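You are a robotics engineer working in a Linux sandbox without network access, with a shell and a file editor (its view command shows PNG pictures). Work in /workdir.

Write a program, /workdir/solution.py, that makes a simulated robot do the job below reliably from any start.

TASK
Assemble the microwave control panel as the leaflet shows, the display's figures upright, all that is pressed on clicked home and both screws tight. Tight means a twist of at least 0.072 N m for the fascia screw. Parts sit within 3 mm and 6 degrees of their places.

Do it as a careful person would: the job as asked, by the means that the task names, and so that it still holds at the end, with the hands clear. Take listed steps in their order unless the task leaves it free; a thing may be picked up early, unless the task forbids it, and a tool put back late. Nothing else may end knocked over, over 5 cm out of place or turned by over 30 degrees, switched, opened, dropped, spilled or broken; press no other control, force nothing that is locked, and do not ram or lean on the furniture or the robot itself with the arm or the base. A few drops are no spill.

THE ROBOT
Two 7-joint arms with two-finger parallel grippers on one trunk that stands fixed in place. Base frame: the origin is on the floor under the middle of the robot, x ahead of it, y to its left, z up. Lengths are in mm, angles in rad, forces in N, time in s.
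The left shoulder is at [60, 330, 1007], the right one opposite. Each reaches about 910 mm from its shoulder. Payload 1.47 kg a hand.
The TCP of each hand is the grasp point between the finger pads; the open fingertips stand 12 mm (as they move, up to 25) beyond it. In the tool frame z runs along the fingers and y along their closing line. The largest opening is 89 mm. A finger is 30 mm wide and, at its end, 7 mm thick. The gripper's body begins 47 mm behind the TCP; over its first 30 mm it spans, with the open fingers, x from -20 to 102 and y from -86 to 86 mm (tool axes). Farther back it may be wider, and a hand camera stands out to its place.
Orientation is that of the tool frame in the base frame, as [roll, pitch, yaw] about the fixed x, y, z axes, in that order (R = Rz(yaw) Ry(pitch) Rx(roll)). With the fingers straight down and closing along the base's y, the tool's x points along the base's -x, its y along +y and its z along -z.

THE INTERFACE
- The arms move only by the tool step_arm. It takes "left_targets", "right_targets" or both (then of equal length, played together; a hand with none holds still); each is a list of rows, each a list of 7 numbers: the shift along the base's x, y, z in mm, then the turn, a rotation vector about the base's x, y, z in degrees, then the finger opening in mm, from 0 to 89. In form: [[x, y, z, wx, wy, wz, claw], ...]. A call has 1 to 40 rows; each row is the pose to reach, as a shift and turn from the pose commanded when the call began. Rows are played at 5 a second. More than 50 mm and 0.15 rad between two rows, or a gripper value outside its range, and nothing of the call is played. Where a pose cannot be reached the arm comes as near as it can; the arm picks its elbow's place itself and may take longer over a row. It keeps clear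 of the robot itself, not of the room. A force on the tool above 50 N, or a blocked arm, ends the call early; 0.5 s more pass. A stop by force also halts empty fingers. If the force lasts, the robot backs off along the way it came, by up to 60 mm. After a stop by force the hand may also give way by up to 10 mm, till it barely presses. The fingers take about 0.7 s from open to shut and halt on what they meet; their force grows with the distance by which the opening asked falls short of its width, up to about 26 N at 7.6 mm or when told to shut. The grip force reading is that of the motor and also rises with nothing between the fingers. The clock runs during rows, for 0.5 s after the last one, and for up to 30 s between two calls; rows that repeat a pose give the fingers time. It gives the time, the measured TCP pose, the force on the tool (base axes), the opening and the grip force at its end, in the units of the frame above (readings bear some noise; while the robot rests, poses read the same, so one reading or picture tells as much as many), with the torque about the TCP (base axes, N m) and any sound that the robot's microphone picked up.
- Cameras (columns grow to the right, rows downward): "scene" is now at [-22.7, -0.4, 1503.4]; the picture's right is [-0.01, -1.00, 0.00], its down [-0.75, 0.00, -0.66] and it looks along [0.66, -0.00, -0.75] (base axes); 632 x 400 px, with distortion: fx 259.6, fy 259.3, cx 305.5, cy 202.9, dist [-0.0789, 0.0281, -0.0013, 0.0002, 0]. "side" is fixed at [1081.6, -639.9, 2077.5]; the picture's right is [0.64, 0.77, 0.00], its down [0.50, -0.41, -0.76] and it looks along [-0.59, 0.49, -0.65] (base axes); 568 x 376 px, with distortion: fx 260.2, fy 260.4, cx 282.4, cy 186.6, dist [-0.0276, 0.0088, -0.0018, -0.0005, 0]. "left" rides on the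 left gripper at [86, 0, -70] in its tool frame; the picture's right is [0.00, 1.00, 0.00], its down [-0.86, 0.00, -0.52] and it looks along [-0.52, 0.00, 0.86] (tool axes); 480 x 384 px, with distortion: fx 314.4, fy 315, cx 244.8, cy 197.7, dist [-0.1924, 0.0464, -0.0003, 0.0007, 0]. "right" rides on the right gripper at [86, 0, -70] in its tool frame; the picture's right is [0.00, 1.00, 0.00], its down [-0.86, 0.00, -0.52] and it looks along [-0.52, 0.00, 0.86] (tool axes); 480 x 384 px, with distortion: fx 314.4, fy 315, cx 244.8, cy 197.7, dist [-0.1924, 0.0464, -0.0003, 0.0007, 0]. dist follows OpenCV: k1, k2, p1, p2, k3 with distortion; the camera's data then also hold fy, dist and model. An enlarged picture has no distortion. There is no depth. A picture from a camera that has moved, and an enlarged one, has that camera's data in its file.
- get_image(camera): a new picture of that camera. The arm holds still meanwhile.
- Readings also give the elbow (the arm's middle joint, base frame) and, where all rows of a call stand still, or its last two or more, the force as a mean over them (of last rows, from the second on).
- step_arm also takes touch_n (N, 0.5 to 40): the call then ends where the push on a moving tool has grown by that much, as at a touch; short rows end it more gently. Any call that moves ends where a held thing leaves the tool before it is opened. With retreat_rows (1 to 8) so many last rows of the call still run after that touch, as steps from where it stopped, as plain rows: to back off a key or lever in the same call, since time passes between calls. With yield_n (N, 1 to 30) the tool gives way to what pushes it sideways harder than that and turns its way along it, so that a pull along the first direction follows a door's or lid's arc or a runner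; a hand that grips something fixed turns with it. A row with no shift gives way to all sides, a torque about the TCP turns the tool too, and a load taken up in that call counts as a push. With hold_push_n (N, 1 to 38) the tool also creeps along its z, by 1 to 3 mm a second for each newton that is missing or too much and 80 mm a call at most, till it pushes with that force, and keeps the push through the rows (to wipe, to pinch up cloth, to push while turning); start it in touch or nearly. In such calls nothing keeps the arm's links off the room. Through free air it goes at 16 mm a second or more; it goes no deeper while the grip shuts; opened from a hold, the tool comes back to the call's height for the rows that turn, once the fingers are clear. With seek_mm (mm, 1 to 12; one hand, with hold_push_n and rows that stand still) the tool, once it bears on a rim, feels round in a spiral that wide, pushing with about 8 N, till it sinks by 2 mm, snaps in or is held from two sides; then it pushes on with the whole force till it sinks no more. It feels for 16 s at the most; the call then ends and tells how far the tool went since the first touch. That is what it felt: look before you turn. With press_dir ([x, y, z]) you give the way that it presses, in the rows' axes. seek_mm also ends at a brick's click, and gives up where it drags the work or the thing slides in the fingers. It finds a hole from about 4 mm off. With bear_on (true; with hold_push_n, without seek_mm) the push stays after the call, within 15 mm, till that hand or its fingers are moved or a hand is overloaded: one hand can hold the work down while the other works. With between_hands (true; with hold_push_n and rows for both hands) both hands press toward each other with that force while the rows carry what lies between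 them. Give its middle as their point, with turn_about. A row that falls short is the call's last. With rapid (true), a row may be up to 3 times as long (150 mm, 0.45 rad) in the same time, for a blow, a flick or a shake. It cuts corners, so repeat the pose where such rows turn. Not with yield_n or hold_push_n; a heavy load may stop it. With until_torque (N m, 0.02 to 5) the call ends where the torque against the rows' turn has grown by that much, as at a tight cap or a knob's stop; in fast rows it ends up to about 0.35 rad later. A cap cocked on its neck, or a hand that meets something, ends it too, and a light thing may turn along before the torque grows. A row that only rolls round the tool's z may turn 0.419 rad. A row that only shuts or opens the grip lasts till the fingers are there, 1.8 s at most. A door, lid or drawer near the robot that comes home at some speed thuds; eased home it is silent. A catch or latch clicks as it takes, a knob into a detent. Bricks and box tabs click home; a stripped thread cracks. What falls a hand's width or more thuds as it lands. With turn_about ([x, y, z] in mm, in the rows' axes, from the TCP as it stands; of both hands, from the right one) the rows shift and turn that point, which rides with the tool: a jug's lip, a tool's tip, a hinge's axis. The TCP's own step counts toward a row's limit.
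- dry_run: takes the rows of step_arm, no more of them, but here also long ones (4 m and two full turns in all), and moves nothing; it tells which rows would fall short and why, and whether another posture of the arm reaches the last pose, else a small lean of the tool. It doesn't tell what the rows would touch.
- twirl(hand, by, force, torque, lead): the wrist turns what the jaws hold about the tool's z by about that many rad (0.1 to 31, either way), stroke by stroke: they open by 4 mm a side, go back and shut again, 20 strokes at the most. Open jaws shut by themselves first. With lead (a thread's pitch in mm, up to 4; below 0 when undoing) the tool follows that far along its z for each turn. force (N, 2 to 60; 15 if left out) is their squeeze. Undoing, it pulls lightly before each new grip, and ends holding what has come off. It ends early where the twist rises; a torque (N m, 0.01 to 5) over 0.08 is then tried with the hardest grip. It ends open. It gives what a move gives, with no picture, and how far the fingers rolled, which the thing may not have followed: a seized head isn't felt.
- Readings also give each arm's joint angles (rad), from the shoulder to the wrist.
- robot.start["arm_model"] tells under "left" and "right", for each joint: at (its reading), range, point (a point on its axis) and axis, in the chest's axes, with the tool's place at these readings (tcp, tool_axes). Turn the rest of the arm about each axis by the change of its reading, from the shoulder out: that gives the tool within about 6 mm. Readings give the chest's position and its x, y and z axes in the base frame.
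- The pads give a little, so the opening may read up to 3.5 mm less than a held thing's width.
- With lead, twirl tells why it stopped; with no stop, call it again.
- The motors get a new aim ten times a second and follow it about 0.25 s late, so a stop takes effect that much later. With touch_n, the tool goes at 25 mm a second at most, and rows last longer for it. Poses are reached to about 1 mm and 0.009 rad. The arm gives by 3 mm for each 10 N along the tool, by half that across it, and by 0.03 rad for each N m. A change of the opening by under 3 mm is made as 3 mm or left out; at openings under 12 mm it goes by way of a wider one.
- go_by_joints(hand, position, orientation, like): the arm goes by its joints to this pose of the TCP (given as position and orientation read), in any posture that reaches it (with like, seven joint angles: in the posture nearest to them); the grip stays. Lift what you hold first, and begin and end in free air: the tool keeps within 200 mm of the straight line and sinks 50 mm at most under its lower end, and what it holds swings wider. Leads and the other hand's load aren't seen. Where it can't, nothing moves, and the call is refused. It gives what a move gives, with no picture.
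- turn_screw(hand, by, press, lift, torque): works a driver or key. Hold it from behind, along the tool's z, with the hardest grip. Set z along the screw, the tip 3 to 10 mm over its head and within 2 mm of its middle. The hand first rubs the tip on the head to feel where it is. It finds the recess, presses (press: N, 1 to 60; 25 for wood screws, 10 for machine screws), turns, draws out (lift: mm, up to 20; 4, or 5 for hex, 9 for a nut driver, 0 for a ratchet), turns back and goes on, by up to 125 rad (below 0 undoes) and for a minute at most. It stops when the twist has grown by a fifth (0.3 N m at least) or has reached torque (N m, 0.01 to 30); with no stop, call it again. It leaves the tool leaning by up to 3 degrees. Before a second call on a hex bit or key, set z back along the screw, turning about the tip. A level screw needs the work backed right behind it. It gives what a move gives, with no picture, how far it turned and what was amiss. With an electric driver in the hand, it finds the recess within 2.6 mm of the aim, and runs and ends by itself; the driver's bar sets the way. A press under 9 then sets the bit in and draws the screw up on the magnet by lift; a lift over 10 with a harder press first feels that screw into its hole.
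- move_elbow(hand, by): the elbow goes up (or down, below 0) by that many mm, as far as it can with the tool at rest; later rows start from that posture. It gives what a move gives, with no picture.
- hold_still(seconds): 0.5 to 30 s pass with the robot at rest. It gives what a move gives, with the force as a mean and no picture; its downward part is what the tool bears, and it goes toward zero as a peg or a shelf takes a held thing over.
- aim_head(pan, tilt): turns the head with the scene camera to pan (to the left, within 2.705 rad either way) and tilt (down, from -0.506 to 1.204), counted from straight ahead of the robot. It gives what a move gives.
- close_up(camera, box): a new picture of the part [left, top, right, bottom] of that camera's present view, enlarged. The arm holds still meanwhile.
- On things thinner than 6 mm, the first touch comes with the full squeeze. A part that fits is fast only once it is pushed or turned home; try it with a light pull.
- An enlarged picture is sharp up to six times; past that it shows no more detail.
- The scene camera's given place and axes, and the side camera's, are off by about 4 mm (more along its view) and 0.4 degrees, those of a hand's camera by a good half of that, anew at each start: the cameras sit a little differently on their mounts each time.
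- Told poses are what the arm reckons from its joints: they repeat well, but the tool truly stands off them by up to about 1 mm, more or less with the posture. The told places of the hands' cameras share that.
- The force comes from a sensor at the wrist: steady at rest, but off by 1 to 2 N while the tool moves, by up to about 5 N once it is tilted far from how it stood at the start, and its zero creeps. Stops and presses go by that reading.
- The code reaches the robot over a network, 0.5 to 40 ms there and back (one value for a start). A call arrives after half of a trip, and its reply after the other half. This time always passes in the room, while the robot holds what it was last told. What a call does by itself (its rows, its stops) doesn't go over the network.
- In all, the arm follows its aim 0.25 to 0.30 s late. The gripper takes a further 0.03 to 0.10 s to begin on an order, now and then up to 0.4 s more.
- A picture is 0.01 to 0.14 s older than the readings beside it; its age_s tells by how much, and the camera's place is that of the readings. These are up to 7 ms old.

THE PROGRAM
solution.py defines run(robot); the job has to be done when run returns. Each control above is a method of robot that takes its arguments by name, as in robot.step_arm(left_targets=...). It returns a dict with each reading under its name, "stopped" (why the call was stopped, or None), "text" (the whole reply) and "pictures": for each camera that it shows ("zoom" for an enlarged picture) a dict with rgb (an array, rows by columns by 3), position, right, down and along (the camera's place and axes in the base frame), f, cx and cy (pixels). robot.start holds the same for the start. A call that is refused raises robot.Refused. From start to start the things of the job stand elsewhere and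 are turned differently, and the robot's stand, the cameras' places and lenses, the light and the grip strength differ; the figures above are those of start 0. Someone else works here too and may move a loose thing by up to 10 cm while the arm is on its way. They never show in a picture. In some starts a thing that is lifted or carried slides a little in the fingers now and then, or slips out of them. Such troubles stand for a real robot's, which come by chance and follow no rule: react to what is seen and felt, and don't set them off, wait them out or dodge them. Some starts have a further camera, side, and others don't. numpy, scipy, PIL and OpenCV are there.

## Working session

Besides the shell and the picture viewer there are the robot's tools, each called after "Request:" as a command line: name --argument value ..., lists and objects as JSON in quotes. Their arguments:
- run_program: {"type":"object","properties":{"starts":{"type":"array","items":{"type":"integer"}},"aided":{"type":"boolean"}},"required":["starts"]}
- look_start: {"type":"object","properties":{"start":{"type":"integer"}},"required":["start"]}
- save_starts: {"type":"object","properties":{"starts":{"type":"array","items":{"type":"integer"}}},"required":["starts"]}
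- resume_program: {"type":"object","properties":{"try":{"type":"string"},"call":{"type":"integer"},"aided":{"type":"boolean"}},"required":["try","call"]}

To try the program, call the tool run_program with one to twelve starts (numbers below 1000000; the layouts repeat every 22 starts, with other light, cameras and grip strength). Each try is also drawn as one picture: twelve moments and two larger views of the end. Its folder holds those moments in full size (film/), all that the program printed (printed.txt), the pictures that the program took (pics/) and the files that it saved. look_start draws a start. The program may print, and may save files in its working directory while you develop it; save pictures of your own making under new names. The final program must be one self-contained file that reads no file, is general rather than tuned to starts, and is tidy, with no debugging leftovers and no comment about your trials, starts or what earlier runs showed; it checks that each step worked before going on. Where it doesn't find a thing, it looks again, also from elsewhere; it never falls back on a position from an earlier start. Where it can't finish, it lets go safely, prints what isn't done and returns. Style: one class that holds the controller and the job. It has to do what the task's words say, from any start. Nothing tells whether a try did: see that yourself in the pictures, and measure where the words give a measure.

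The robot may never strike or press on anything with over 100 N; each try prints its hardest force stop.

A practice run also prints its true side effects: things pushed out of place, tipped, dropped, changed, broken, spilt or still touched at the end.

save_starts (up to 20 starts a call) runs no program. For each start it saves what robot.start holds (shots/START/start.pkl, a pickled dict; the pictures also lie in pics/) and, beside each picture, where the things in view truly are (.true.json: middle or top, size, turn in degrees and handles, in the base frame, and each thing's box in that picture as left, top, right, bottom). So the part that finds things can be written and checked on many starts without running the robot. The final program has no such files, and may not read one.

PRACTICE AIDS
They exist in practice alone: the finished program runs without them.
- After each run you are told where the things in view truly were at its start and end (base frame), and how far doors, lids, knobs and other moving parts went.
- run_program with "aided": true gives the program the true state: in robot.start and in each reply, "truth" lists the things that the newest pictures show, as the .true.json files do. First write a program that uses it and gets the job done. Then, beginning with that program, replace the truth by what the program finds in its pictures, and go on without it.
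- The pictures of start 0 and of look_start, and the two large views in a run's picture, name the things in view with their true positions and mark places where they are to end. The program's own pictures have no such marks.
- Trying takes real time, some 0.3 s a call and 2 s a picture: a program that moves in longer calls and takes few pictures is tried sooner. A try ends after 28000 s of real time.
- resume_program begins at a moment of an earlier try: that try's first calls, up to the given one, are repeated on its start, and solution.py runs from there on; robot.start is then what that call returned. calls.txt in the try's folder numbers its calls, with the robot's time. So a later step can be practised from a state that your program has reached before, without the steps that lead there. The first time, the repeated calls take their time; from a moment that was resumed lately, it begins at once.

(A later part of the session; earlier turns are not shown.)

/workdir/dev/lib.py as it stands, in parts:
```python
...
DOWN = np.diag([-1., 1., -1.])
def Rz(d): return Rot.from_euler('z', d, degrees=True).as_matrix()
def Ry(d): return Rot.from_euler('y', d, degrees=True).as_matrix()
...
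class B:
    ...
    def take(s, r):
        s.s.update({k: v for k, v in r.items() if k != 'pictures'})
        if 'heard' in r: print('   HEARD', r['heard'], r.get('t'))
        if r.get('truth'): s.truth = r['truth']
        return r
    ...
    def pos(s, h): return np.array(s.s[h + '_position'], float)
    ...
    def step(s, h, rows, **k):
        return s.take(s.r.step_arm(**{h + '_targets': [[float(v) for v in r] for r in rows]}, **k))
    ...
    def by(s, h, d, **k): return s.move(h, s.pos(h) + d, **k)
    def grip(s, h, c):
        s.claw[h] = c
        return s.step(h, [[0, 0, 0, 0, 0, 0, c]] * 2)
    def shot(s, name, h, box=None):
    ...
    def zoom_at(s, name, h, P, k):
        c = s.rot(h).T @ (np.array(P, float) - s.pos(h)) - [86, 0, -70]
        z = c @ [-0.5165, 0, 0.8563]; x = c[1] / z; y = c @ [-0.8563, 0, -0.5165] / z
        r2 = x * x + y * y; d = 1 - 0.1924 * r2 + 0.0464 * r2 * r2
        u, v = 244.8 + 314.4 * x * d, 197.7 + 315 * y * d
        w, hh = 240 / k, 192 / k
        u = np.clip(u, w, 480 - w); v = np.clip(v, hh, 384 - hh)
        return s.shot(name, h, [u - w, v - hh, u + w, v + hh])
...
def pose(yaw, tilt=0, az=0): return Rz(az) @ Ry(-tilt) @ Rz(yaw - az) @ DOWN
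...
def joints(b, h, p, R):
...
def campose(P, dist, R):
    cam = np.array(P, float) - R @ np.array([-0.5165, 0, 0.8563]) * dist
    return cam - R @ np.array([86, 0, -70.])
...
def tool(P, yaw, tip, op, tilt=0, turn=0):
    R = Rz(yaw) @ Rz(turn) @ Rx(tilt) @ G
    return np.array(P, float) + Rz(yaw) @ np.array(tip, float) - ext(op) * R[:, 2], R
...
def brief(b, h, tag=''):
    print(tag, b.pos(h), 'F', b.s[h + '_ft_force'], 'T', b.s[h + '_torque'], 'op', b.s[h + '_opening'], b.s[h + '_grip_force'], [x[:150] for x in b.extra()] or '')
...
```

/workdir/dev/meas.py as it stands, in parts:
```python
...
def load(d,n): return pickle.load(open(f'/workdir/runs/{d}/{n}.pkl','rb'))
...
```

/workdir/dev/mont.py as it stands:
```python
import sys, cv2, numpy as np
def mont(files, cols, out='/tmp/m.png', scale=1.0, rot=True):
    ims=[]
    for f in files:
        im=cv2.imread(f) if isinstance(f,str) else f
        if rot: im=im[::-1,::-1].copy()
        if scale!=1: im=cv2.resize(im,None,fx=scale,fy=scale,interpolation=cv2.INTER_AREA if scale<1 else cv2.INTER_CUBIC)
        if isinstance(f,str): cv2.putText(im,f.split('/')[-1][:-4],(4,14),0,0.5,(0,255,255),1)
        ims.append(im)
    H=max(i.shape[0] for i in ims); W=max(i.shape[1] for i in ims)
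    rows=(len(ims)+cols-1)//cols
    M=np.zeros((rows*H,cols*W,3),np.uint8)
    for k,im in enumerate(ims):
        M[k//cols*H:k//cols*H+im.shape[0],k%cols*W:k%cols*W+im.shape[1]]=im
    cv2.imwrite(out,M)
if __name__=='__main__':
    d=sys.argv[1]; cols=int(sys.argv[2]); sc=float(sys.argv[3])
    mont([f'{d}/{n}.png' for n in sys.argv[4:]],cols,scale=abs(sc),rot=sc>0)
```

Request:
resume_program --try "020_start2" --call 207 --aided true

```text
start 2: the program ran to its end; ended at 533 s after 135 calls; force stops 0; side effects: none; picture: runs/024_start2/film.png
truly, at the start (base frame, mm): panel housing middle [600.0, 32.0, 759.0], turned -97.0 degrees; panel circuit board middle [718.0, 21.0, 768.0], turned -87.0 degrees; panel fascia middle [824.0, -54.0, 755.0], turned -93.0 degrees; display module middle [612.0, 343.0, 751.0], turned -100.0 degrees; plug-in relay middle [732.0, 205.0, 748.0], turned -79.0 degrees; plug-in relay middle [568.0, 387.0, 748.0], turned -124.0 degrees; buzzer middle [678.0, 403.0, 747.0], turned -108.0 degrees; blue panel button middle [549.0, -196.0, 746.0], turned -95.0 degrees; yellow panel button middle [611.0, -200.0, 746.0], turned -116.0 degrees; white panel button middle [664.0, -299.0, 746.0], turned -104.0 degrees; red panel button middle [653.0, -212.0, 746.0], turned -93.0 degrees; green panel button middle [592.0, -274.0, 746.0], turned -109.0 degrees; panel knob middle [676.0, 345.0, 748.0], turned -118.0 degrees; panel knob middle [744.0, 299.0, 748.0], turned -100.0 degrees; fascia screw middle [704.0, -194.0, 757.0], turned -75.0 degrees; fascia screw middle [713.0, -229.0, 757.0], turned -75.0 degrees
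truly, at the end (base frame, mm): panel housing middle [600.0, 31.0, 759.0], turned -97.0 degrees; panel circuit board middle [600.0, 31.0, 774.0], turned -97.0 degrees; panel fascia middle [600.0, 32.0, 767.0], turned -97.0 degrees; display module middle [608.0, 101.0, 769.0], turned -97.0 degrees; plug-in relay middle [732.0, 205.0, 748.0], turned -79.0 degrees; blue panel button middle [549.0, -196.0, 746.0], turned -95.0 degrees; yellow panel button middle [611.0, -200.0, 746.0], turned -116.0 degrees; white panel button middle [664.0, -299.0, 746.0], turned -104.0 degrees; red panel button middle [653.0, -212.0, 746.0], turned -93.0 degrees; green panel button middle [592.0, -274.0, 746.0], turned -109.0 degrees; panel knob middle [676.0, 345.0, 748.0], turned -118.0 degrees; panel knob middle [744.0, 299.0, 748.0], turned -100.0 degrees; fascia screw middle [704.0, -194.0, 757.0], turned -75.0 degrees; fascia screw middle [580.0, -125.0, 777.0], turned -109.0 degrees; fascia screw block middle [708.0, -211.0, 748.0], turned -75.0 degrees; board rest middle [718.0, 21.0, 745.0], turned -87.0 degrees
shut 8 0.07 (49, False, 0.04) [-118.0] []
shut 8 0.08 (49, False, 0.04) [-118.0] []
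shut 8 0.09 (49, False, 0.02) [-119.0] []
shut 8 0.1 (49, False, 0.05) [-120.0] []
shut 8 0.11 (49, False, 0.05) [-120.0] []
shut 8 0.12 (49, False, 0.01) [-121.0] []
shut 24 0.09 (39, True, -0.02) [-119.0] []
shut 24 0.11 (94, False, 0.04) [-120.0] []
shut 24 0.13 (94, False, 0.04) [-121.0] []
shut 24 0.15 (94, False, 0.03) [-122.0] []
shut -3 0.03 (-1, True, 0.04) [-122.0] []
shut -3 0.04 (-1, True, 0.03) [-122.0] []
shut -3 0.05 (-6, True, 0.0) [-121.0] []
shut -3 0.06 (-6, True, 0.03) [-121.0] []
shut -3 0.07 (-7, True, 0.03) [-121.0] []
shut -3 0.08 (-10, True, 0.01) [-120.0] []
shut -8 0 (-25, False, -0.06) [-109.0] []
shut -8 0 (-25, False, 0.0) [-84.0] []
shut -8 0 (-25, False, -0.01) [-58.0] []
shut 3 0.02 (14, True, 0.0) [-72.0] []
shut 3 0.02 (19, True, -0.01) [-92.0] []
shut 3 0.03 (2, True, 0.0) [-93.0] []
shut 3 0.04 (6, True, -0.01) [-99.0] []
shut 3 0.05 (2, True, 0.0) [-101.0] []
shut 3 0.06 (6, True, -0.03) [-106.0] []
shut 3 0.07 (10, True, -0.02) [-109.0] []
shut 3 0.08 (11, True, -0.02) [-109.0] []
```

```bash
cd /workdir; cat > dev/e20.py <<'E'
def run(robot):
    b = B(robot); out = []
    for h in ('left', 'right'):
        b.grip(h, 0); b.grip(h, 0); out.append(b.s[h + '_grip_force']); b.take(robot.hold_still(seconds=1)); out.append(b.s[h + '_grip_force'])
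    open('g.txt', 'w').write(str(out) + str(robot.start['chest position']) + '\n')
E
cat dev/lib.py dev/e20.py > solution.py
```

```text
(no output)
```

Request:
run_program --starts '[0,2,23,47,70,93]' --aided true

```text
start 0: the program ran to its end; ended at 8 s after 6 calls; force stops 0; side effects: none; picture: runs/025_start0/film.png
truly, at the start (base frame, mm): panel housing middle [608.0, 13.0, 759.0], turned -72.0 degrees; panel circuit board middle [741.0, 29.0, 768.0], turned -89.0 degrees; panel fascia middle [818.0, 6.0, 755.0], turned -93.0 degrees; display module middle [625.0, 312.0, 751.0], turned -60.0 degrees; plug-in relay middle [672.0, 218.0, 748.0], turned -90.0 degrees; plug-in relay middle [593.0, 395.0, 748.0], turned -120.0 degrees; buzzer middle [641.0, 413.0, 747.0], turned -75.0 degrees; blue panel button middle [744.0, -180.0, 746.0], turned -92.0 degrees; yellow panel button middle [567.0, -229.0, 746.0], turned -113.0 degrees; white panel button middle [641.0, -315.0, 746.0], turned -109.0 degrees; red panel button middle [698.0, -195.0, 746.0], turned -86.0 degrees; green panel button middle [557.0, -271.0, 746.0], turned -89.0 degrees; panel knob middle [688.0, 324.0, 748.0], turned -73.0 degrees; panel knob middle [762.0, 415.0, 748.0], turned -73.0 degrees; fascia screw middle [720.0, -250.0, 757.0], turned -116.0 degrees
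truly, at the end (base frame, mm): panel housing middle [608.0, 13.0, 759.0], turned -72.0 degrees; panel circuit board middle [741.0, 29.0, 768.0], turned -89.0 degrees; panel fascia middle [818.0, 6.0, 755.0], turned -93.0 degrees; display module middle [625.0, 312.0, 751.0], turned -60.0 degrees; plug-in relay middle [672.0, 218.0, 748.0], turned -90.0 degrees; plug-in relay middle [593.0, 395.0, 748.0], turned -120.0 degrees; buzzer middle [641.0, 413.0, 747.0], turned -75.0 degrees; blue panel button middle [744.0, -180.0, 746.0], turned -92.0 degrees; yellow panel button middle [567.0, -229.0, 746.0], turned -113.0 degrees; white panel button middle [641.0, -315.0, 746.0], turned -109.0 degrees; red panel button middle [698.0, -195.0, 746.0], turned -86.0 degrees; green panel button middle [557.0, -271.0, 746.0], turned -89.0 degrees; panel knob middle [688.0, 324.0, 748.0], turned -73.0 degrees; panel knob middle [762.0, 415.0, 748.0], turned -73.0 degrees; fascia screw middle [720.0, -250.0, 757.0], turned -116.0 degrees; fascia screw middle [705.0, -282.0, 757.0], turned -116.0 degrees

start 2: the program ran to its end; ended at 9 s after 6 calls; force stops 0; side effects: none; picture: runs/025_start2/film.png
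truly, at the start (base frame, mm): panel housing middle [600.0, 32.0, 759.0], turned -97.0 degrees; panel circuit board middle [718.0, 21.0, 768.0], turned -87.0 degrees; panel fascia middle [824.0, -54.0, 755.0], turned -93.0 degrees; display module middle [612.0, 343.0, 751.0], turned -100.0 degrees; plug-in relay middle [732.0, 205.0, 748.0], turned -79.0 degrees; plug-in relay middle [568.0, 387.0, 748.0], turned -124.0 degrees; buzzer middle [678.0, 403.0, 747.0], turned -108.0 degrees; blue panel button middle [549.0, -196.0, 746.0], turned -95.0 degrees; yellow panel button middle [611.0, -200.0, 746.0], turned -116.0 degrees; white panel button middle [664.0, -299.0, 746.0], turned -104.0 degrees; red panel button middle [653.0, -212.0, 746.0], turned -93.0 degrees; green panel button middle [592.0, -274.0, 746.0], turned -109.0 degrees; panel knob middle [676.0, 345.0, 748.0], turned -118.0 degrees; panel knob middle [744.0, 299.0, 748.0], turned -100.0 degrees; fascia screw middle [704.0, -194.0, 757.0], turned -75.0 degrees; fascia screw middle [713.0, -229.0, 757.0], turned -75.0 degrees
truly, at the end (base frame, mm): panel housing middle [600.0, 32.0, 759.0], turned -97.0 degrees; panel circuit board middle [718.0, 21.0, 768.0], turned -87.0 degrees; panel fascia middle [824.0, -54.0, 755.0], turned -93.0 degrees; display module middle [612.0, 343.0, 751.0], turned -100.0 degrees; plug-in relay middle [732.0, 205.0, 748.0], turned -79.0 degrees; plug-in relay middle [568.0, 387.0, 748.0], turned -124.0 degrees; buzzer middle [678.0, 403.0, 747.0], turned -108.0 degrees; blue panel button middle [549.0, -196.0, 746.0], turned -95.0 degrees; yellow panel button middle [611.0, -200.0, 746.0], turned -116.0 degrees; white panel button middle [664.0, -299.0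, 746.0], turned -104.0 degrees; red panel button middle [653.0, -212.0, 746.0], turned -93.0 degrees; green panel button middle [592.0, -274.0, 746.0], turned -109.0 degrees; panel knob middle [676.0, 345.0, 748.0], turned -118.0 degrees; panel knob middle [744.0, 299.0, 748.0], turned -100.0 degrees; fascia screw middle [704.0, -194.0, 757.0], turned -75.0 degrees; fascia screw middle [713.0, -229.0, 757.0], turned -75.0 degrees

start 23: the program ran to its end; ended at 8 s after 6 calls; force stops 0; side effects: none; picture: runs/025_start23/film.png
truly, at the start (base frame, mm): panel housing middle [643.0, 70.0, 759.0], turned -85.0 degrees; panel circuit board middle [740.0, 50.0, 768.0], turned -90.0 degrees; panel fascia middle [822.0, 78.0, 755.0], turned -94.0 degrees; display module middle [610.0, 300.0, 751.0], turned -63.0 degrees; plug-in relay middle [678.0, 282.0, 748.0], turned -82.0 degrees; plug-in relay middle [628.0, 366.0, 748.0], turned -71.0 degrees; buzzer middle [603.0, 447.0, 747.0], turned -50.0 degrees; blue panel button middle [741.0, -251.0, 746.0], turned -63.0 degrees; yellow panel button middle [564.0, -164.0, 746.0], turned -86.0 degrees; white panel button middle [602.0, -272.0, 746.0], turned -88.0 degrees; red panel button middle [707.0, -153.0, 746.0], turned -95.0 degrees; green panel button middle [719.0, -193.0, 746.0], turned -88.0 degrees; panel knob middle [719.0, 332.0, 748.0], turned -116.0 degrees; panel knob middle [774.0, 387.0, 748.0], turned -104.0 degrees; fascia screw middle [777.0, -156.0, 757.0], turned -98.0 degrees; fascia screw middle [772.0, -192.0, 757.0], turned -98.0 degrees
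truly, at the end (base frame, mm): panel housing middle [643.0, 70.0, 759.0], turned -85.0 degrees; panel circuit board middle [740.0, 50.0, 768.0], turned -90.0 degrees; panel fascia middle [822.0, 78.0, 755.0], turned -94.0 degrees; display module middle [610.0, 300.0, 751.0], turned -63.0 degrees; plug-in relay middle [678.0, 282.0, 748.0], turned -82.0 degrees; plug-in relay middle [628.0, 366.0, 748.0], turned -71.0 degrees; buzzer middle [603.0, 447.0, 747.0], turned -50.0 degrees; blue panel button middle [741.0, -251.0, 746.0], turned -63.0 degrees; yellow panel button middle [564.0, -164.0, 746.0], turned -86.0 degrees; white panel button middle [602.0, -272.0, 746.0], turned -88.0 degrees; red panel button middle [707.0, -153.0, 746.0], turned -95.0 degrees; green panel button middle [719.0, -193.0, 746.0], turned -88.0 degrees; panel knob middle [719.0, 332.0, 748.0], turned -116.0 degrees; panel knob middle [774.0, 387.0, 748.0], turned -104.0 degrees; fascia screw middle [777.0, -156.0, 757.0], turned -98.0 degrees; fascia screw middle [772.0, -192.0, 757.0], turned -98.0 degrees

start 47: the program ran to its end; ended at 8 s after 6 calls; force stops 0; side effects: none; picture: runs/025_start47/film.png
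truly, at the start (base frame, mm): panel housing middle [611.0, 50.0, 759.0], turned -90.0 degrees; panel circuit board middle [749.0, 17.0, 768.0], turned -89.0 degrees; panel fascia middle [832.0, -16.0, 755.0], turned -86.0 degrees; display module middle [643.0, 307.0, 751.0], turned -116.0 degrees; plug-in relay middle [783.0, 197.0, 748.0], turned -71.0 degrees; plug-in relay middle [633.0, 391.0, 748.0], turned -59.0 degrees; buzzer middle [715.0, 407.0, 747.0], turned -118.0 degrees; blue panel button middle [575.0, -203.0, 746.0], turned -80.0 degrees; yellow panel button middle [542.0, -155.0, 746.0], turned -72.0 degrees; white panel button middle [525.0, -214.0, 746.0], turned -115.0 degrees; red panel button middle [693.0, -98.0, 746.0], turned -67.0 degrees; green panel button middle [559.0, -250.0, 746.0], turned -73.0 degrees; panel knob middle [730.0, 234.0, 748.0], turned -76.0 degrees; panel knob middle [858.0, 368.0, 748.0], turned -123.0 degrees; fascia screw middle [734.0, -177.0, 757.0], turned -82.0 degrees; fascia screw middle [738.0, -212.0, 757.0], turned -82.0 degrees
truly, at the end (base frame, mm): panel housing middle [611.0, 50.0, 759.0], turned -90.0 degrees; panel circuit board middle [749.0, 17.0, 768.0], turned -89.0 degrees; panel fascia middle [832.0, -16.0, 755.0], turned -86.0 degrees; display module middle [643.0, 307.0, 751.0], turned -116.0 degrees; plug-in relay middle [783.0, 197.0, 748.0], turned -71.0 degrees; plug-in relay middle [633.0, 391.0, 748.0], turned -59.0 degrees; buzzer middle [715.0, 407.0, 747.0], turned -118.0 degrees; blue panel button middle [575.0, -203.0, 746.0], turned -80.0 degrees; yellow panel button middle [542.0, -155.0, 746.0], turned -72.0 degrees; white panel button middle [525.0, -214.0, 746.0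], turned -115.0 degrees; red panel button middle [693.0, -98.0, 746.0], turned -67.0 degrees; green panel button middle [559.0, -250.0, 746.0], turned -73.0 degrees; panel knob middle [730.0, 234.0, 748.0], turned -76.0 degrees; panel knob middle [858.0, 368.0, 748.0], turned -123.0 degrees; fascia screw block middle [736.0, -195.0, 748.0], turned -82.0 degrees; purple screwdriver middle [746.0, -317.0, 755.0], turned 5.0 degrees

start 70: the program ran to its end; ended at 8 s after 6 calls; force stops 0; side effects: none; picture: runs/025_start70/film.png
truly, at the start (base frame, mm): panel housing middle [598.0, 49.0, 759.0], turned -85.0 degrees; panel circuit board middle [707.0, 88.0, 768.0], turned -91.0 degrees; panel fascia middle [830.0, 46.0, 755.0], turned -89.0 degrees; display module middle [606.0, 310.0, 751.0], turned -68.0 degrees; plug-in relay middle [680.0, 269.0, 748.0], turned -100.0 degrees; plug-in relay middle [787.0, 247.0, 748.0], turned -101.0 degrees; buzzer middle [725.0, 401.0, 747.0], turned -118.0 degrees; blue panel button middle [756.0, -140.0, 746.0], turned -100.0 degrees; yellow panel button middle [524.0, -90.0, 746.0], turned -91.0 degrees; white panel button middle [618.0, -206.0, 746.0], turned -123.0 degrees; red panel button middle [622.0, -162.0, 746.0], turned -118.0 degrees; green panel button middle [565.0, -277.0, 746.0], turned -99.0 degrees; panel knob middle [901.0, 199.0, 748.0], turned -100.0 degrees; panel knob middle [646.0, 376.0, 748.0], turned -67.0 degrees; fascia screw middle [730.0, -211.0, 757.0], turned -103.0 degrees; fascia screw middle [722.0, -246.0, 757.0], turned -103.0 degrees
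truly, at the end (base frame, mm): panel housing middle [598.0, 49.0, 759.0], turned -85.0 degrees; panel circuit board middle [707.0, 88.0, 768.0], turned -91.0 degrees; panel fascia middle [830.0, 46.0, 755.0], turned -89.0 degrees; display module middle [606.0, 310.0, 751.0], turned -68.0 degrees; plug-in relay middle [680.0, 269.0, 748.0], turned -100.0 degrees; plug-in relay middle [787.0, 247.0, 748.0], turned -101.0 degrees; buzzer middle [725.0, 401.0, 747.0], turned -118.0 degrees; blue panel button middle [756.0, -140.0, 746.0], turned -100.0 degrees; yellow panel button middle [524.0, -90.0, 746.0], turned -91.0 degrees; white panel button middle [618.0, -206.0, 746.0], turned -123.0 degrees; red panel button middle [622.0, -162.0, 746.0], turned -118.0 degrees; green panel button middle [565.0, -277.0, 746.0], turned -99.0 degrees; panel knob middle [901.0, 199.0, 748.0], turned -100.0 degrees; panel knob middle [646.0, 376.0, 748.0], turned -67.0 degrees; fascia screw middle [730.0, -211.0, 757.0], turned -103.0 degrees; fascia screw middle [722.0, -246.0, 757.0], turned -103.0 degrees

start 93: the program ran to its end; ended at 8 s after 6 calls; force stops 0; side effects: none; picture: runs/025_start93/film.png
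truly, at the start (base frame, mm): panel housing middle [614.0, 76.0, 759.0], turned -87.0 degrees; panel circuit board middle [725.0, 112.0, 768.0], turned -82.0 degrees; panel fascia middle [837.0, -9.0, 755.0], turned -98.0 degrees; display module middle [533.0, 242.0, 751.0], turned -95.0 degrees; plug-in relay middle [636.0, 287.0, 748.0], turned -105.0 degrees; plug-in relay middle [653.0, 326.0, 748.0], turned -110.0 degrees; buzzer middle [577.0, 407.0, 747.0], turned -82.0 degrees; yellow panel button middle [684.0, -124.0, 746.0], turned -107.0 degrees; red panel button middle [741.0, -154.0, 746.0], turned -105.0 degrees; green panel button middle [688.0, -285.0, 746.0], turned -101.0 degrees; panel knob middle [879.0, 241.0, 748.0], turned -117.0 degrees; panel knob middle [808.0, 254.0, 748.0], turned -118.0 degrees; fascia screw middle [747.0, -237.0, 757.0], turned -82.0 degrees; fascia screw middle [752.0, -273.0, 757.0], turned -82.0 degrees; failed gear motor middle [690.0, -870.0, 749.0], turned -20.0 degrees
truly, at the end (base frame, mm): panel housing middle [614.0, 76.0, 759.0], turned -87.0 degrees; panel circuit board middle [725.0, 112.0, 768.0], turned -82.0 degrees; panel fascia middle [837.0, -9.0, 755.0], turned -98.0 degrees; display module middle [533.0, 242.0, 751.0], turned -95.0 degrees; plug-in relay middle [636.0, 287.0, 748.0], turned -105.0 degrees; plug-in relay middle [653.0, 326.0, 748.0], turned -110.0 degrees; buzzer middle [577.0, 407.0, 747.0], turned -82.0 degrees; yellow panel button middle [684.0, -124.0, 746.0], turned -107.0 degrees; red panel button middle [741.0, -154.0, 746.0], turned -105.0 degrees; green panel button middle [688.0, -285.0, 746.0], turned -101.0 degrees; panel knob middle [879.0, 241.0, 748.0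], turned -117.0 degrees; panel knob middle [808.0, 254.0, 748.0], turned -118.0 degrees; fascia screw middle [747.0, -237.0, 757.0], turned -82.0 degrees; fascia screw middle [752.0, -273.0, 757.0], turned -82.0 degrees; failed gear motor middle [690.0, -870.0, 749.0], turned -20.0 degrees
```

```bash
cd /workdir; for f in runs/025*/g.txt; do echo $f $(cat $f); done
```

```text
runs/025_start0/g.txt [21.0, 21.0, 21.0, 21.6][0.0, -0.2, 1006.9]
runs/025_start2/g.txt [19.7, 19.9, 22.9, 22.8][0.0, -0.1, 1007.0]
runs/025_start23/g.txt [19.2, 19.4, 22.5, 22.7][0.0, -0.1, 1007.1]
runs/025_start47/g.txt [20.2, 20.5, 22.3, 22.9][-0.0, -0.1, 1006.9]
runs/025_start70/g.txt [20.0, 20.2, 19.0, 19.5][-0.1, 0.1, 1007.1]
runs/025_start93/g.txt [19.0, 19.9, 23.1, 22.6][-0.1, -0.1, 1007.1]
```

```bash
cd /workdir; cat > dev/e21.py <<'E'
def run(robot):
    b = B(robot); b.claw = {'left': 0, 'right': 15}; Z = [[0, 0, 0, 0, 0, 0, 0]]
    b.by('right', [0, 0, 60])
    def go(h, p, R):
        joints(b, h, p, R); b.cmd = np.array(p, float)
    def to(h, p, v=20, **k):
        d = p - b.cmd; n = int(np.ceil(np.linalg.norm(d) / v)); b.step(h, [[*(d * i / n), 0, 0, 0, b.claw[h]] for i in range(1, n + 1)], **k); b.cmd = np.array(p, float)
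    def job(h, name, P, w, H, at, turn, other):
        p, R = tool(P, -90, [0, 0, 4], w, 0, turn); q, S = tool(H[0], H[1], [*at, 39 + 4], w, 0, turn)
        go(h, p + [0, 0, 60], R); b.grip(h, w + 12); to(h, p, 8, touch_n=4); b.zoom_at(name + '0', h, b.pos(h) - [0, 0, 22], 4)
        b.grip(h, 0); brief(b, h, 'grip'); to(h, p + [0, 0, 90])
        go(h, q + [0, 0, 50], S); to(h, q + [0, 0, 14]); brief(b, h, 'hover'); print(q)
        b.zoom_at(name + '1', h, b.pos(h) - [0, 0, 28], 4)
        if other: b.zoom_at(name + '1o', other, b.pos(h) - [0, 0, 28], 6)
        to(h, q + [0, 0, -3], 1.5, touch_n=3); brief(b, h, 'touch')
        for f in (8, 16, 28):
            b.step(h, Z * 10, hold_push_n=f, yield_n=1); brief(b, h, f)
        b.step(h, Z * 12, hold_push_n=2, yield_n=1); brief(b, h, 2)
        b.grip(h, w + 8); b.zoom_at(name + '2', h, b.pos(h) - [0, 0, 22], 4); b.by(h, [0, 0, 70])
        if other: b.zoom_at(name + '2o', other, q - [0, 0, 22], 6)
    job('right', 'b', [654.56, -211.07, 741.45], 16, ([600.9, 32.4, 743.65], -96.96), [65, -12], 90, 'left')
    joints(b, 'right', [600, -230, 880], Rz(90) @ Ry(-75) @ Rz(180) @ DOWN)
    job('left', 'k', [677.42, 344.4, 740.59], 30, ([600.5, 31.5, 743.3], -97.11), [-126, 0], 0, 'right')
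E
cat dev/lib.py dev/e21.py > solution.py
```

```text
(no output)
```

Request:
resume_program --try "020_start2" --call 207 --aided true

```text
start 2: the program ran to its end; ended at 448 s after 40 calls; force stops 0; side effects: none; picture: runs/026_start2/film.png
truly, at the start (base frame, mm): panel housing middle [600.0, 32.0, 759.0], turned -97.0 degrees; panel circuit board middle [718.0, 21.0, 768.0], turned -87.0 degrees; panel fascia middle [824.0, -54.0, 755.0], turned -93.0 degrees; display module middle [612.0, 343.0, 751.0], turned -100.0 degrees; plug-in relay middle [732.0, 205.0, 748.0], turned -79.0 degrees; plug-in relay middle [568.0, 387.0, 748.0], turned -124.0 degrees; buzzer middle [678.0, 403.0, 747.0], turned -108.0 degrees; blue panel button middle [549.0, -196.0, 746.0], turned -95.0 degrees; yellow panel button middle [611.0, -200.0, 746.0], turned -116.0 degrees; white panel button middle [664.0, -299.0, 746.0], turned -104.0 degrees; red panel button middle [653.0, -212.0, 746.0], turned -93.0 degrees; green panel button middle [592.0, -274.0, 746.0], turned -109.0 degrees; panel knob middle [676.0, 345.0, 748.0], turned -118.0 degrees; panel knob middle [744.0, 299.0, 748.0], turned -100.0 degrees; fascia screw middle [704.0, -194.0, 757.0], turned -75.0 degrees; fascia screw middle [713.0, -229.0, 757.0], turned -75.0 degrees
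truly, at the end (base frame, mm): panel housing middle [599.0, 32.0, 759.0], turned -97.0 degrees; panel circuit board middle [599.0, 32.0, 774.0], turned -97.0 degrees; panel fascia middle [599.0, 32.0, 767.0], turned -97.0 degrees; display module middle [607.0, 101.0, 769.0], turned -97.0 degrees; plug-in relay middle [732.0, 205.0, 748.0], turned -79.0 degrees; blue panel button middle [549.0, -196.0, 746.0], turned -95.0 degrees; yellow panel button middle [611.0, -200.0, 746.0], turned -116.0 degrees; white panel button middle [664.0, -299.0, 746.0], turned -104.0 degrees; red panel button middle [579.0, -30.0, 789.0], turned -103.0 degrees; green panel button middle [592.0, -274.0, 746.0], turned -109.0 degrees; panel knob middle [614.0, 157.0, 792.0], turned -129.0 degrees; panel knob middle [744.0, 299.0, 748.0], turned -100.0 degrees; fascia screw middle [704.0, -194.0, 757.0], turned -75.0 degrees; fascia screw middle [580.0, -125.0, 777.0], turned -117.0 degrees; fascia screw block middle [708.0, -211.0, 748.0], turned -75.0 degrees; purple screwdriver middle [626.0, -387.0, 755.0], turned 22.0 degrees
grip [ 654.6 -211.2  770.2] F [-0.2, 0.2, 0.5] T [-0.04, -0.02, 0.0] op 15.6 27.9 
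hover [581.1 -30.9 826.4] F [-0.1, 0.0, 1.2] T [0.03, -0.03, -0.02] op 15.6 28.1 
[581.11 -30.67 811.55]
touch [581.2 -30.6 817.6] F [-0.1, 0.1, 0.5] T [-0.01, -0.02, 0.0] op 15.6 27.6 ["stopped in row 8 (right hand): the force on the tool changed by as much as was asked; the commanded pose now lies on the row's line, as far along as t"]
   HEARD snap 406.9
8 [581.2 -30.1 812.6] F [-0.2, 0.2, 7.1] T [0.0, -0.08, 0.01] op 15.6 28.1 ['heard: snap']
16 [580.9 -30.2 812.4] F [-1.2, -0.7, 16.4] T [-0.03, 0.03, 0.01] op 15.6 28.4 
28 [581.  -29.6 808.2] F [-0.1, -0.1, 28.2] T [-0.06, 0.11, 0.02] op 15.6 28.0 
2 [579.9 -29.9 808.4] F [0.3, 0.3, 2.9] T [-0.07, 0.06, 0.0] op 15.6 27.9 
grip [677.2 345.1 769.3] F [-0.8, -0.4, 0.5] T [0.07, -0.12, 0.01] op 29.7 27.8 
hover [616.5 157.  824.7] F [-0.6, -0.9, 0.5] T [0.14, -0.1, 0.01] op 29.7 27.4 
[616.1  156.53 811.1 ]
touch [616.2 156.  817.7] F [-0.6, -1.1, 0.2] T [0.04, -0.06, 0.0] op 29.7 27.9 ["stopped in row 8 (left hand): the force on the tool changed by as much as was asked; the commanded pose now lies on the row's line, as far along as th"]
8 [616.5 156.1 813.6] F [-0.9, -0.7, 7.4] T [0.08, -0.03, 0.0] op 29.7 28.4 
16 [616.5 156.1 813.3] F [-2.3, -0.4, 16.8] T [0.08, -0.01, 0.01] op 29.7 27.8 
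   HEARD snap 442.3
28 [616.6 155.7 808.6] F [-0.6, -0.3, 27.7] T [0.14, 0.02, -0.01] op 29.7 27.6 ['heard: snap']
2 [615.3 155.7 808.7] F [-0.7, 0.3, 3.5] T [0.11, 0.01, -0.03] op 29.7 28.0
```

```bash
cd /workdir; d=$(ls -d runs/* | tail -1); python3 dev/mont.py $d 5 -0.62 b0 b1 b1o b2 b2o k0 k1 k1o k2 k2o
```

```text
(no output)
```

View /tmp/m.png

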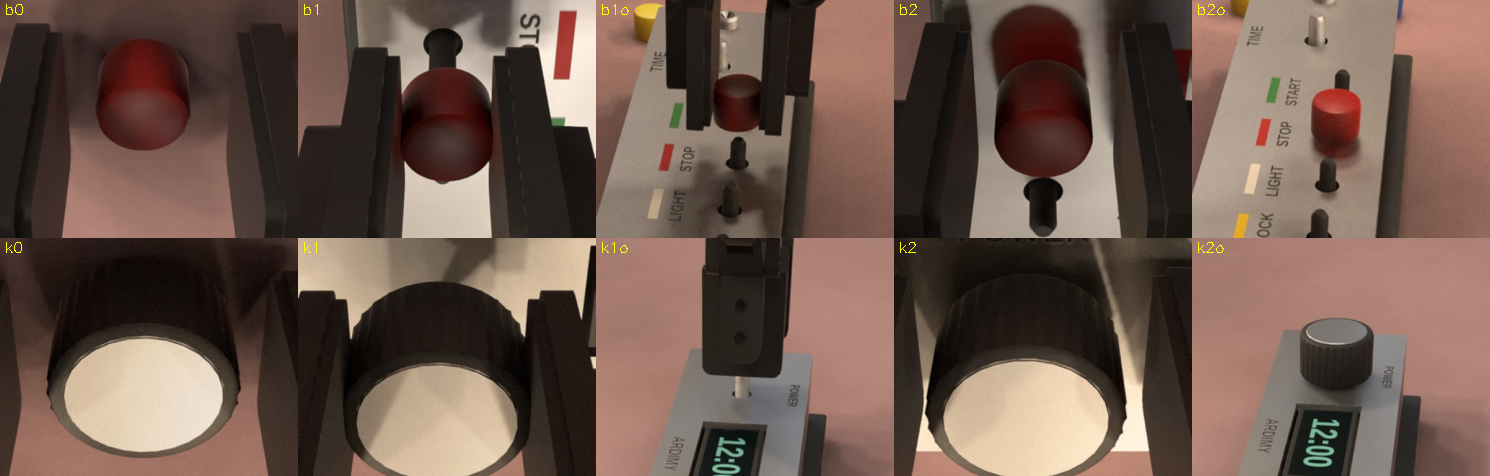

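```bash
cd /workdir; python3 - <<'E'
import pickle
L=pickle.load(open('/tmp/L.pkl','rb'))
print({(t['name'],tuple(t['size'])) for s in L for t in L[s]})
s=pickle.load(open('shots/2/start.pkl','rb'))
print({k:v for k,v in s['pictures']['left'].items() if k!='rgb'}); print(s['arm_model']['left']['range'], s['arm_model']['right']['range'])
p=pickle.load(open('runs/005_start2/v020_left_housing.pkl','rb')); print({k:v for k,v in p.items() if k not in('rgb','truth')})
E
cat > dev/e22.py <<'E'
def run(robot):
    b = B(robot); tr = {}
    def keep():
        for t in b.truth: tr[(t['name'], tuple(t['centre']))] = t
    keep()
    for h, spots in (('left', [(700, 30), (720, 320)]), ('right', [(700, -250)])):
        for i, (x, y) in enumerate(spots):
            R = pose(180, 36); joints(b, h, campose([x - 90, y, 740], 480, R), R); b.shot(f'o_{h}{i}', h, [0, 0, 480, 384]); keep()
        H = [t for t in tr.values() if 'housing' in t['name']][0]; sg = -1 if h == 'left' else 1
        P = np.array([*H['centre'][:2], 765]) + Rz(H['yaw']) @ [sg * 145, 0, 0]
        for i, (yaw, tilt, az, d) in enumerate([(90, 0, 0, 80), (180, 0, 0, 80), (270, 0, 0, 80), (250, 0, 0, 210), (110, 0, 0, 210), (180, 25, 0, 100), (180, 25, sg * 90, 100)]):
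            R = pose(yaw, tilt, az); joints(b, h, P - d * R[:, 2], R); b.zoom_at(f'c_{h}{i}', h, P, (d + 100) / 75)
        joints(b, h, [430, -sg * 480, 1000], pose(180))
    pickle.dump(list(tr.values()), open('things.pkl', 'wb'))
E
cat dev/lib.py dev/e22.py > solution.py
```

```text
{('panel knob', (30.0, 30.0, 17.0)), ('red panel button', (16.0, 16.0, 12.0)), ('green panel button', (16.0, 16.0, 12.0)), ('plug-in relay', (20.0, 14.0, 17.0)), ('panel fascia', (340.0, 56.0, 30.0)), ('panel circuit board', (292.0, 44.0, 36.0)), ('blue panel button', (16.0, 16.0, 12.0)), ('panel housing', (352.0, 72.0, 39.0)), ('purple screwdriver', (204.0, 34.0, 31.0)), ('display module', (56.0, 24.0, 23.0)), ('fascia screw', (9.0, 9.0, 18.0)), ('white panel button', (16.0, 16.0, 12.0)), ('yellow panel button', (16.0, 16.0, 12.0)), ('buzzer', (14.0, 14.0, 14.0))}
{'position': array([ 318.9,  225.7, 1145.9]), 'right': array([-5.0e-04,  1.0e+00, -1.5e-03]), 'down': array([0.8556, 0.0011, 0.5176]), 'along': array([ 0.5176, -0.001 , -0.8556]), 'f': 314.4, 'cx': 244.8, 'cy': 197.7, 'fy': 315.0, 'dist': array([-0.1924,  0.0464, -0.0003,  0.0007,  0.    ]), 'model': 'radial', 'age_s': 0.048}
[[-3.05433, 3.05433], [-2.02458, 2.05949], [-3.05433, 3.05433], [-0.05236, 3.15905], [-3.05433, 3.05433], [-1.65806, 3.10669], [-3.05433, 3.05433]] [[-3.05433, 3.05433], [-2.02458, 2.05949], [-3.05433, 3.05433], [-0.05236, 3.15905], [-3.05433, 3.05433], [-1.65806, 3.10669], [-3.05433, 3.05433]]
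{'position': array([569.2,  91.3, 923.5]), 'right': array([-0.8683,  0.496 , -0.0012]), 'down': array([0.4244, 0.7443, 0.5156]), 'along': array([ 0.2566,  0.4472, -0.8569]), 'f': 762.1, 'cx': 240.1, 'cy': 191.2, 'age_s': 0.031, 'tcp': array([611.5, 165.4, 852.8]), 'R': array([[-4.97055885e-01, -8.67718443e-01,  3.87861706e-04],
       [-8.67716225e-01,  4.97053485e-01, -2.52707165e-03],
       [ 1.99999867e-03, -1.59264973e-03, -9.99996732e-01]]), 'q': [-0.487, 0.719, 0.972, 1.712, -0.663, 1.075, -1.389], 'hand': 'left', 'box': [np.float64(148.83580567086761), np.float64(121.18119390898117), np.float64(340.8358056708676), np.float64(274.78119390898115)]}
```

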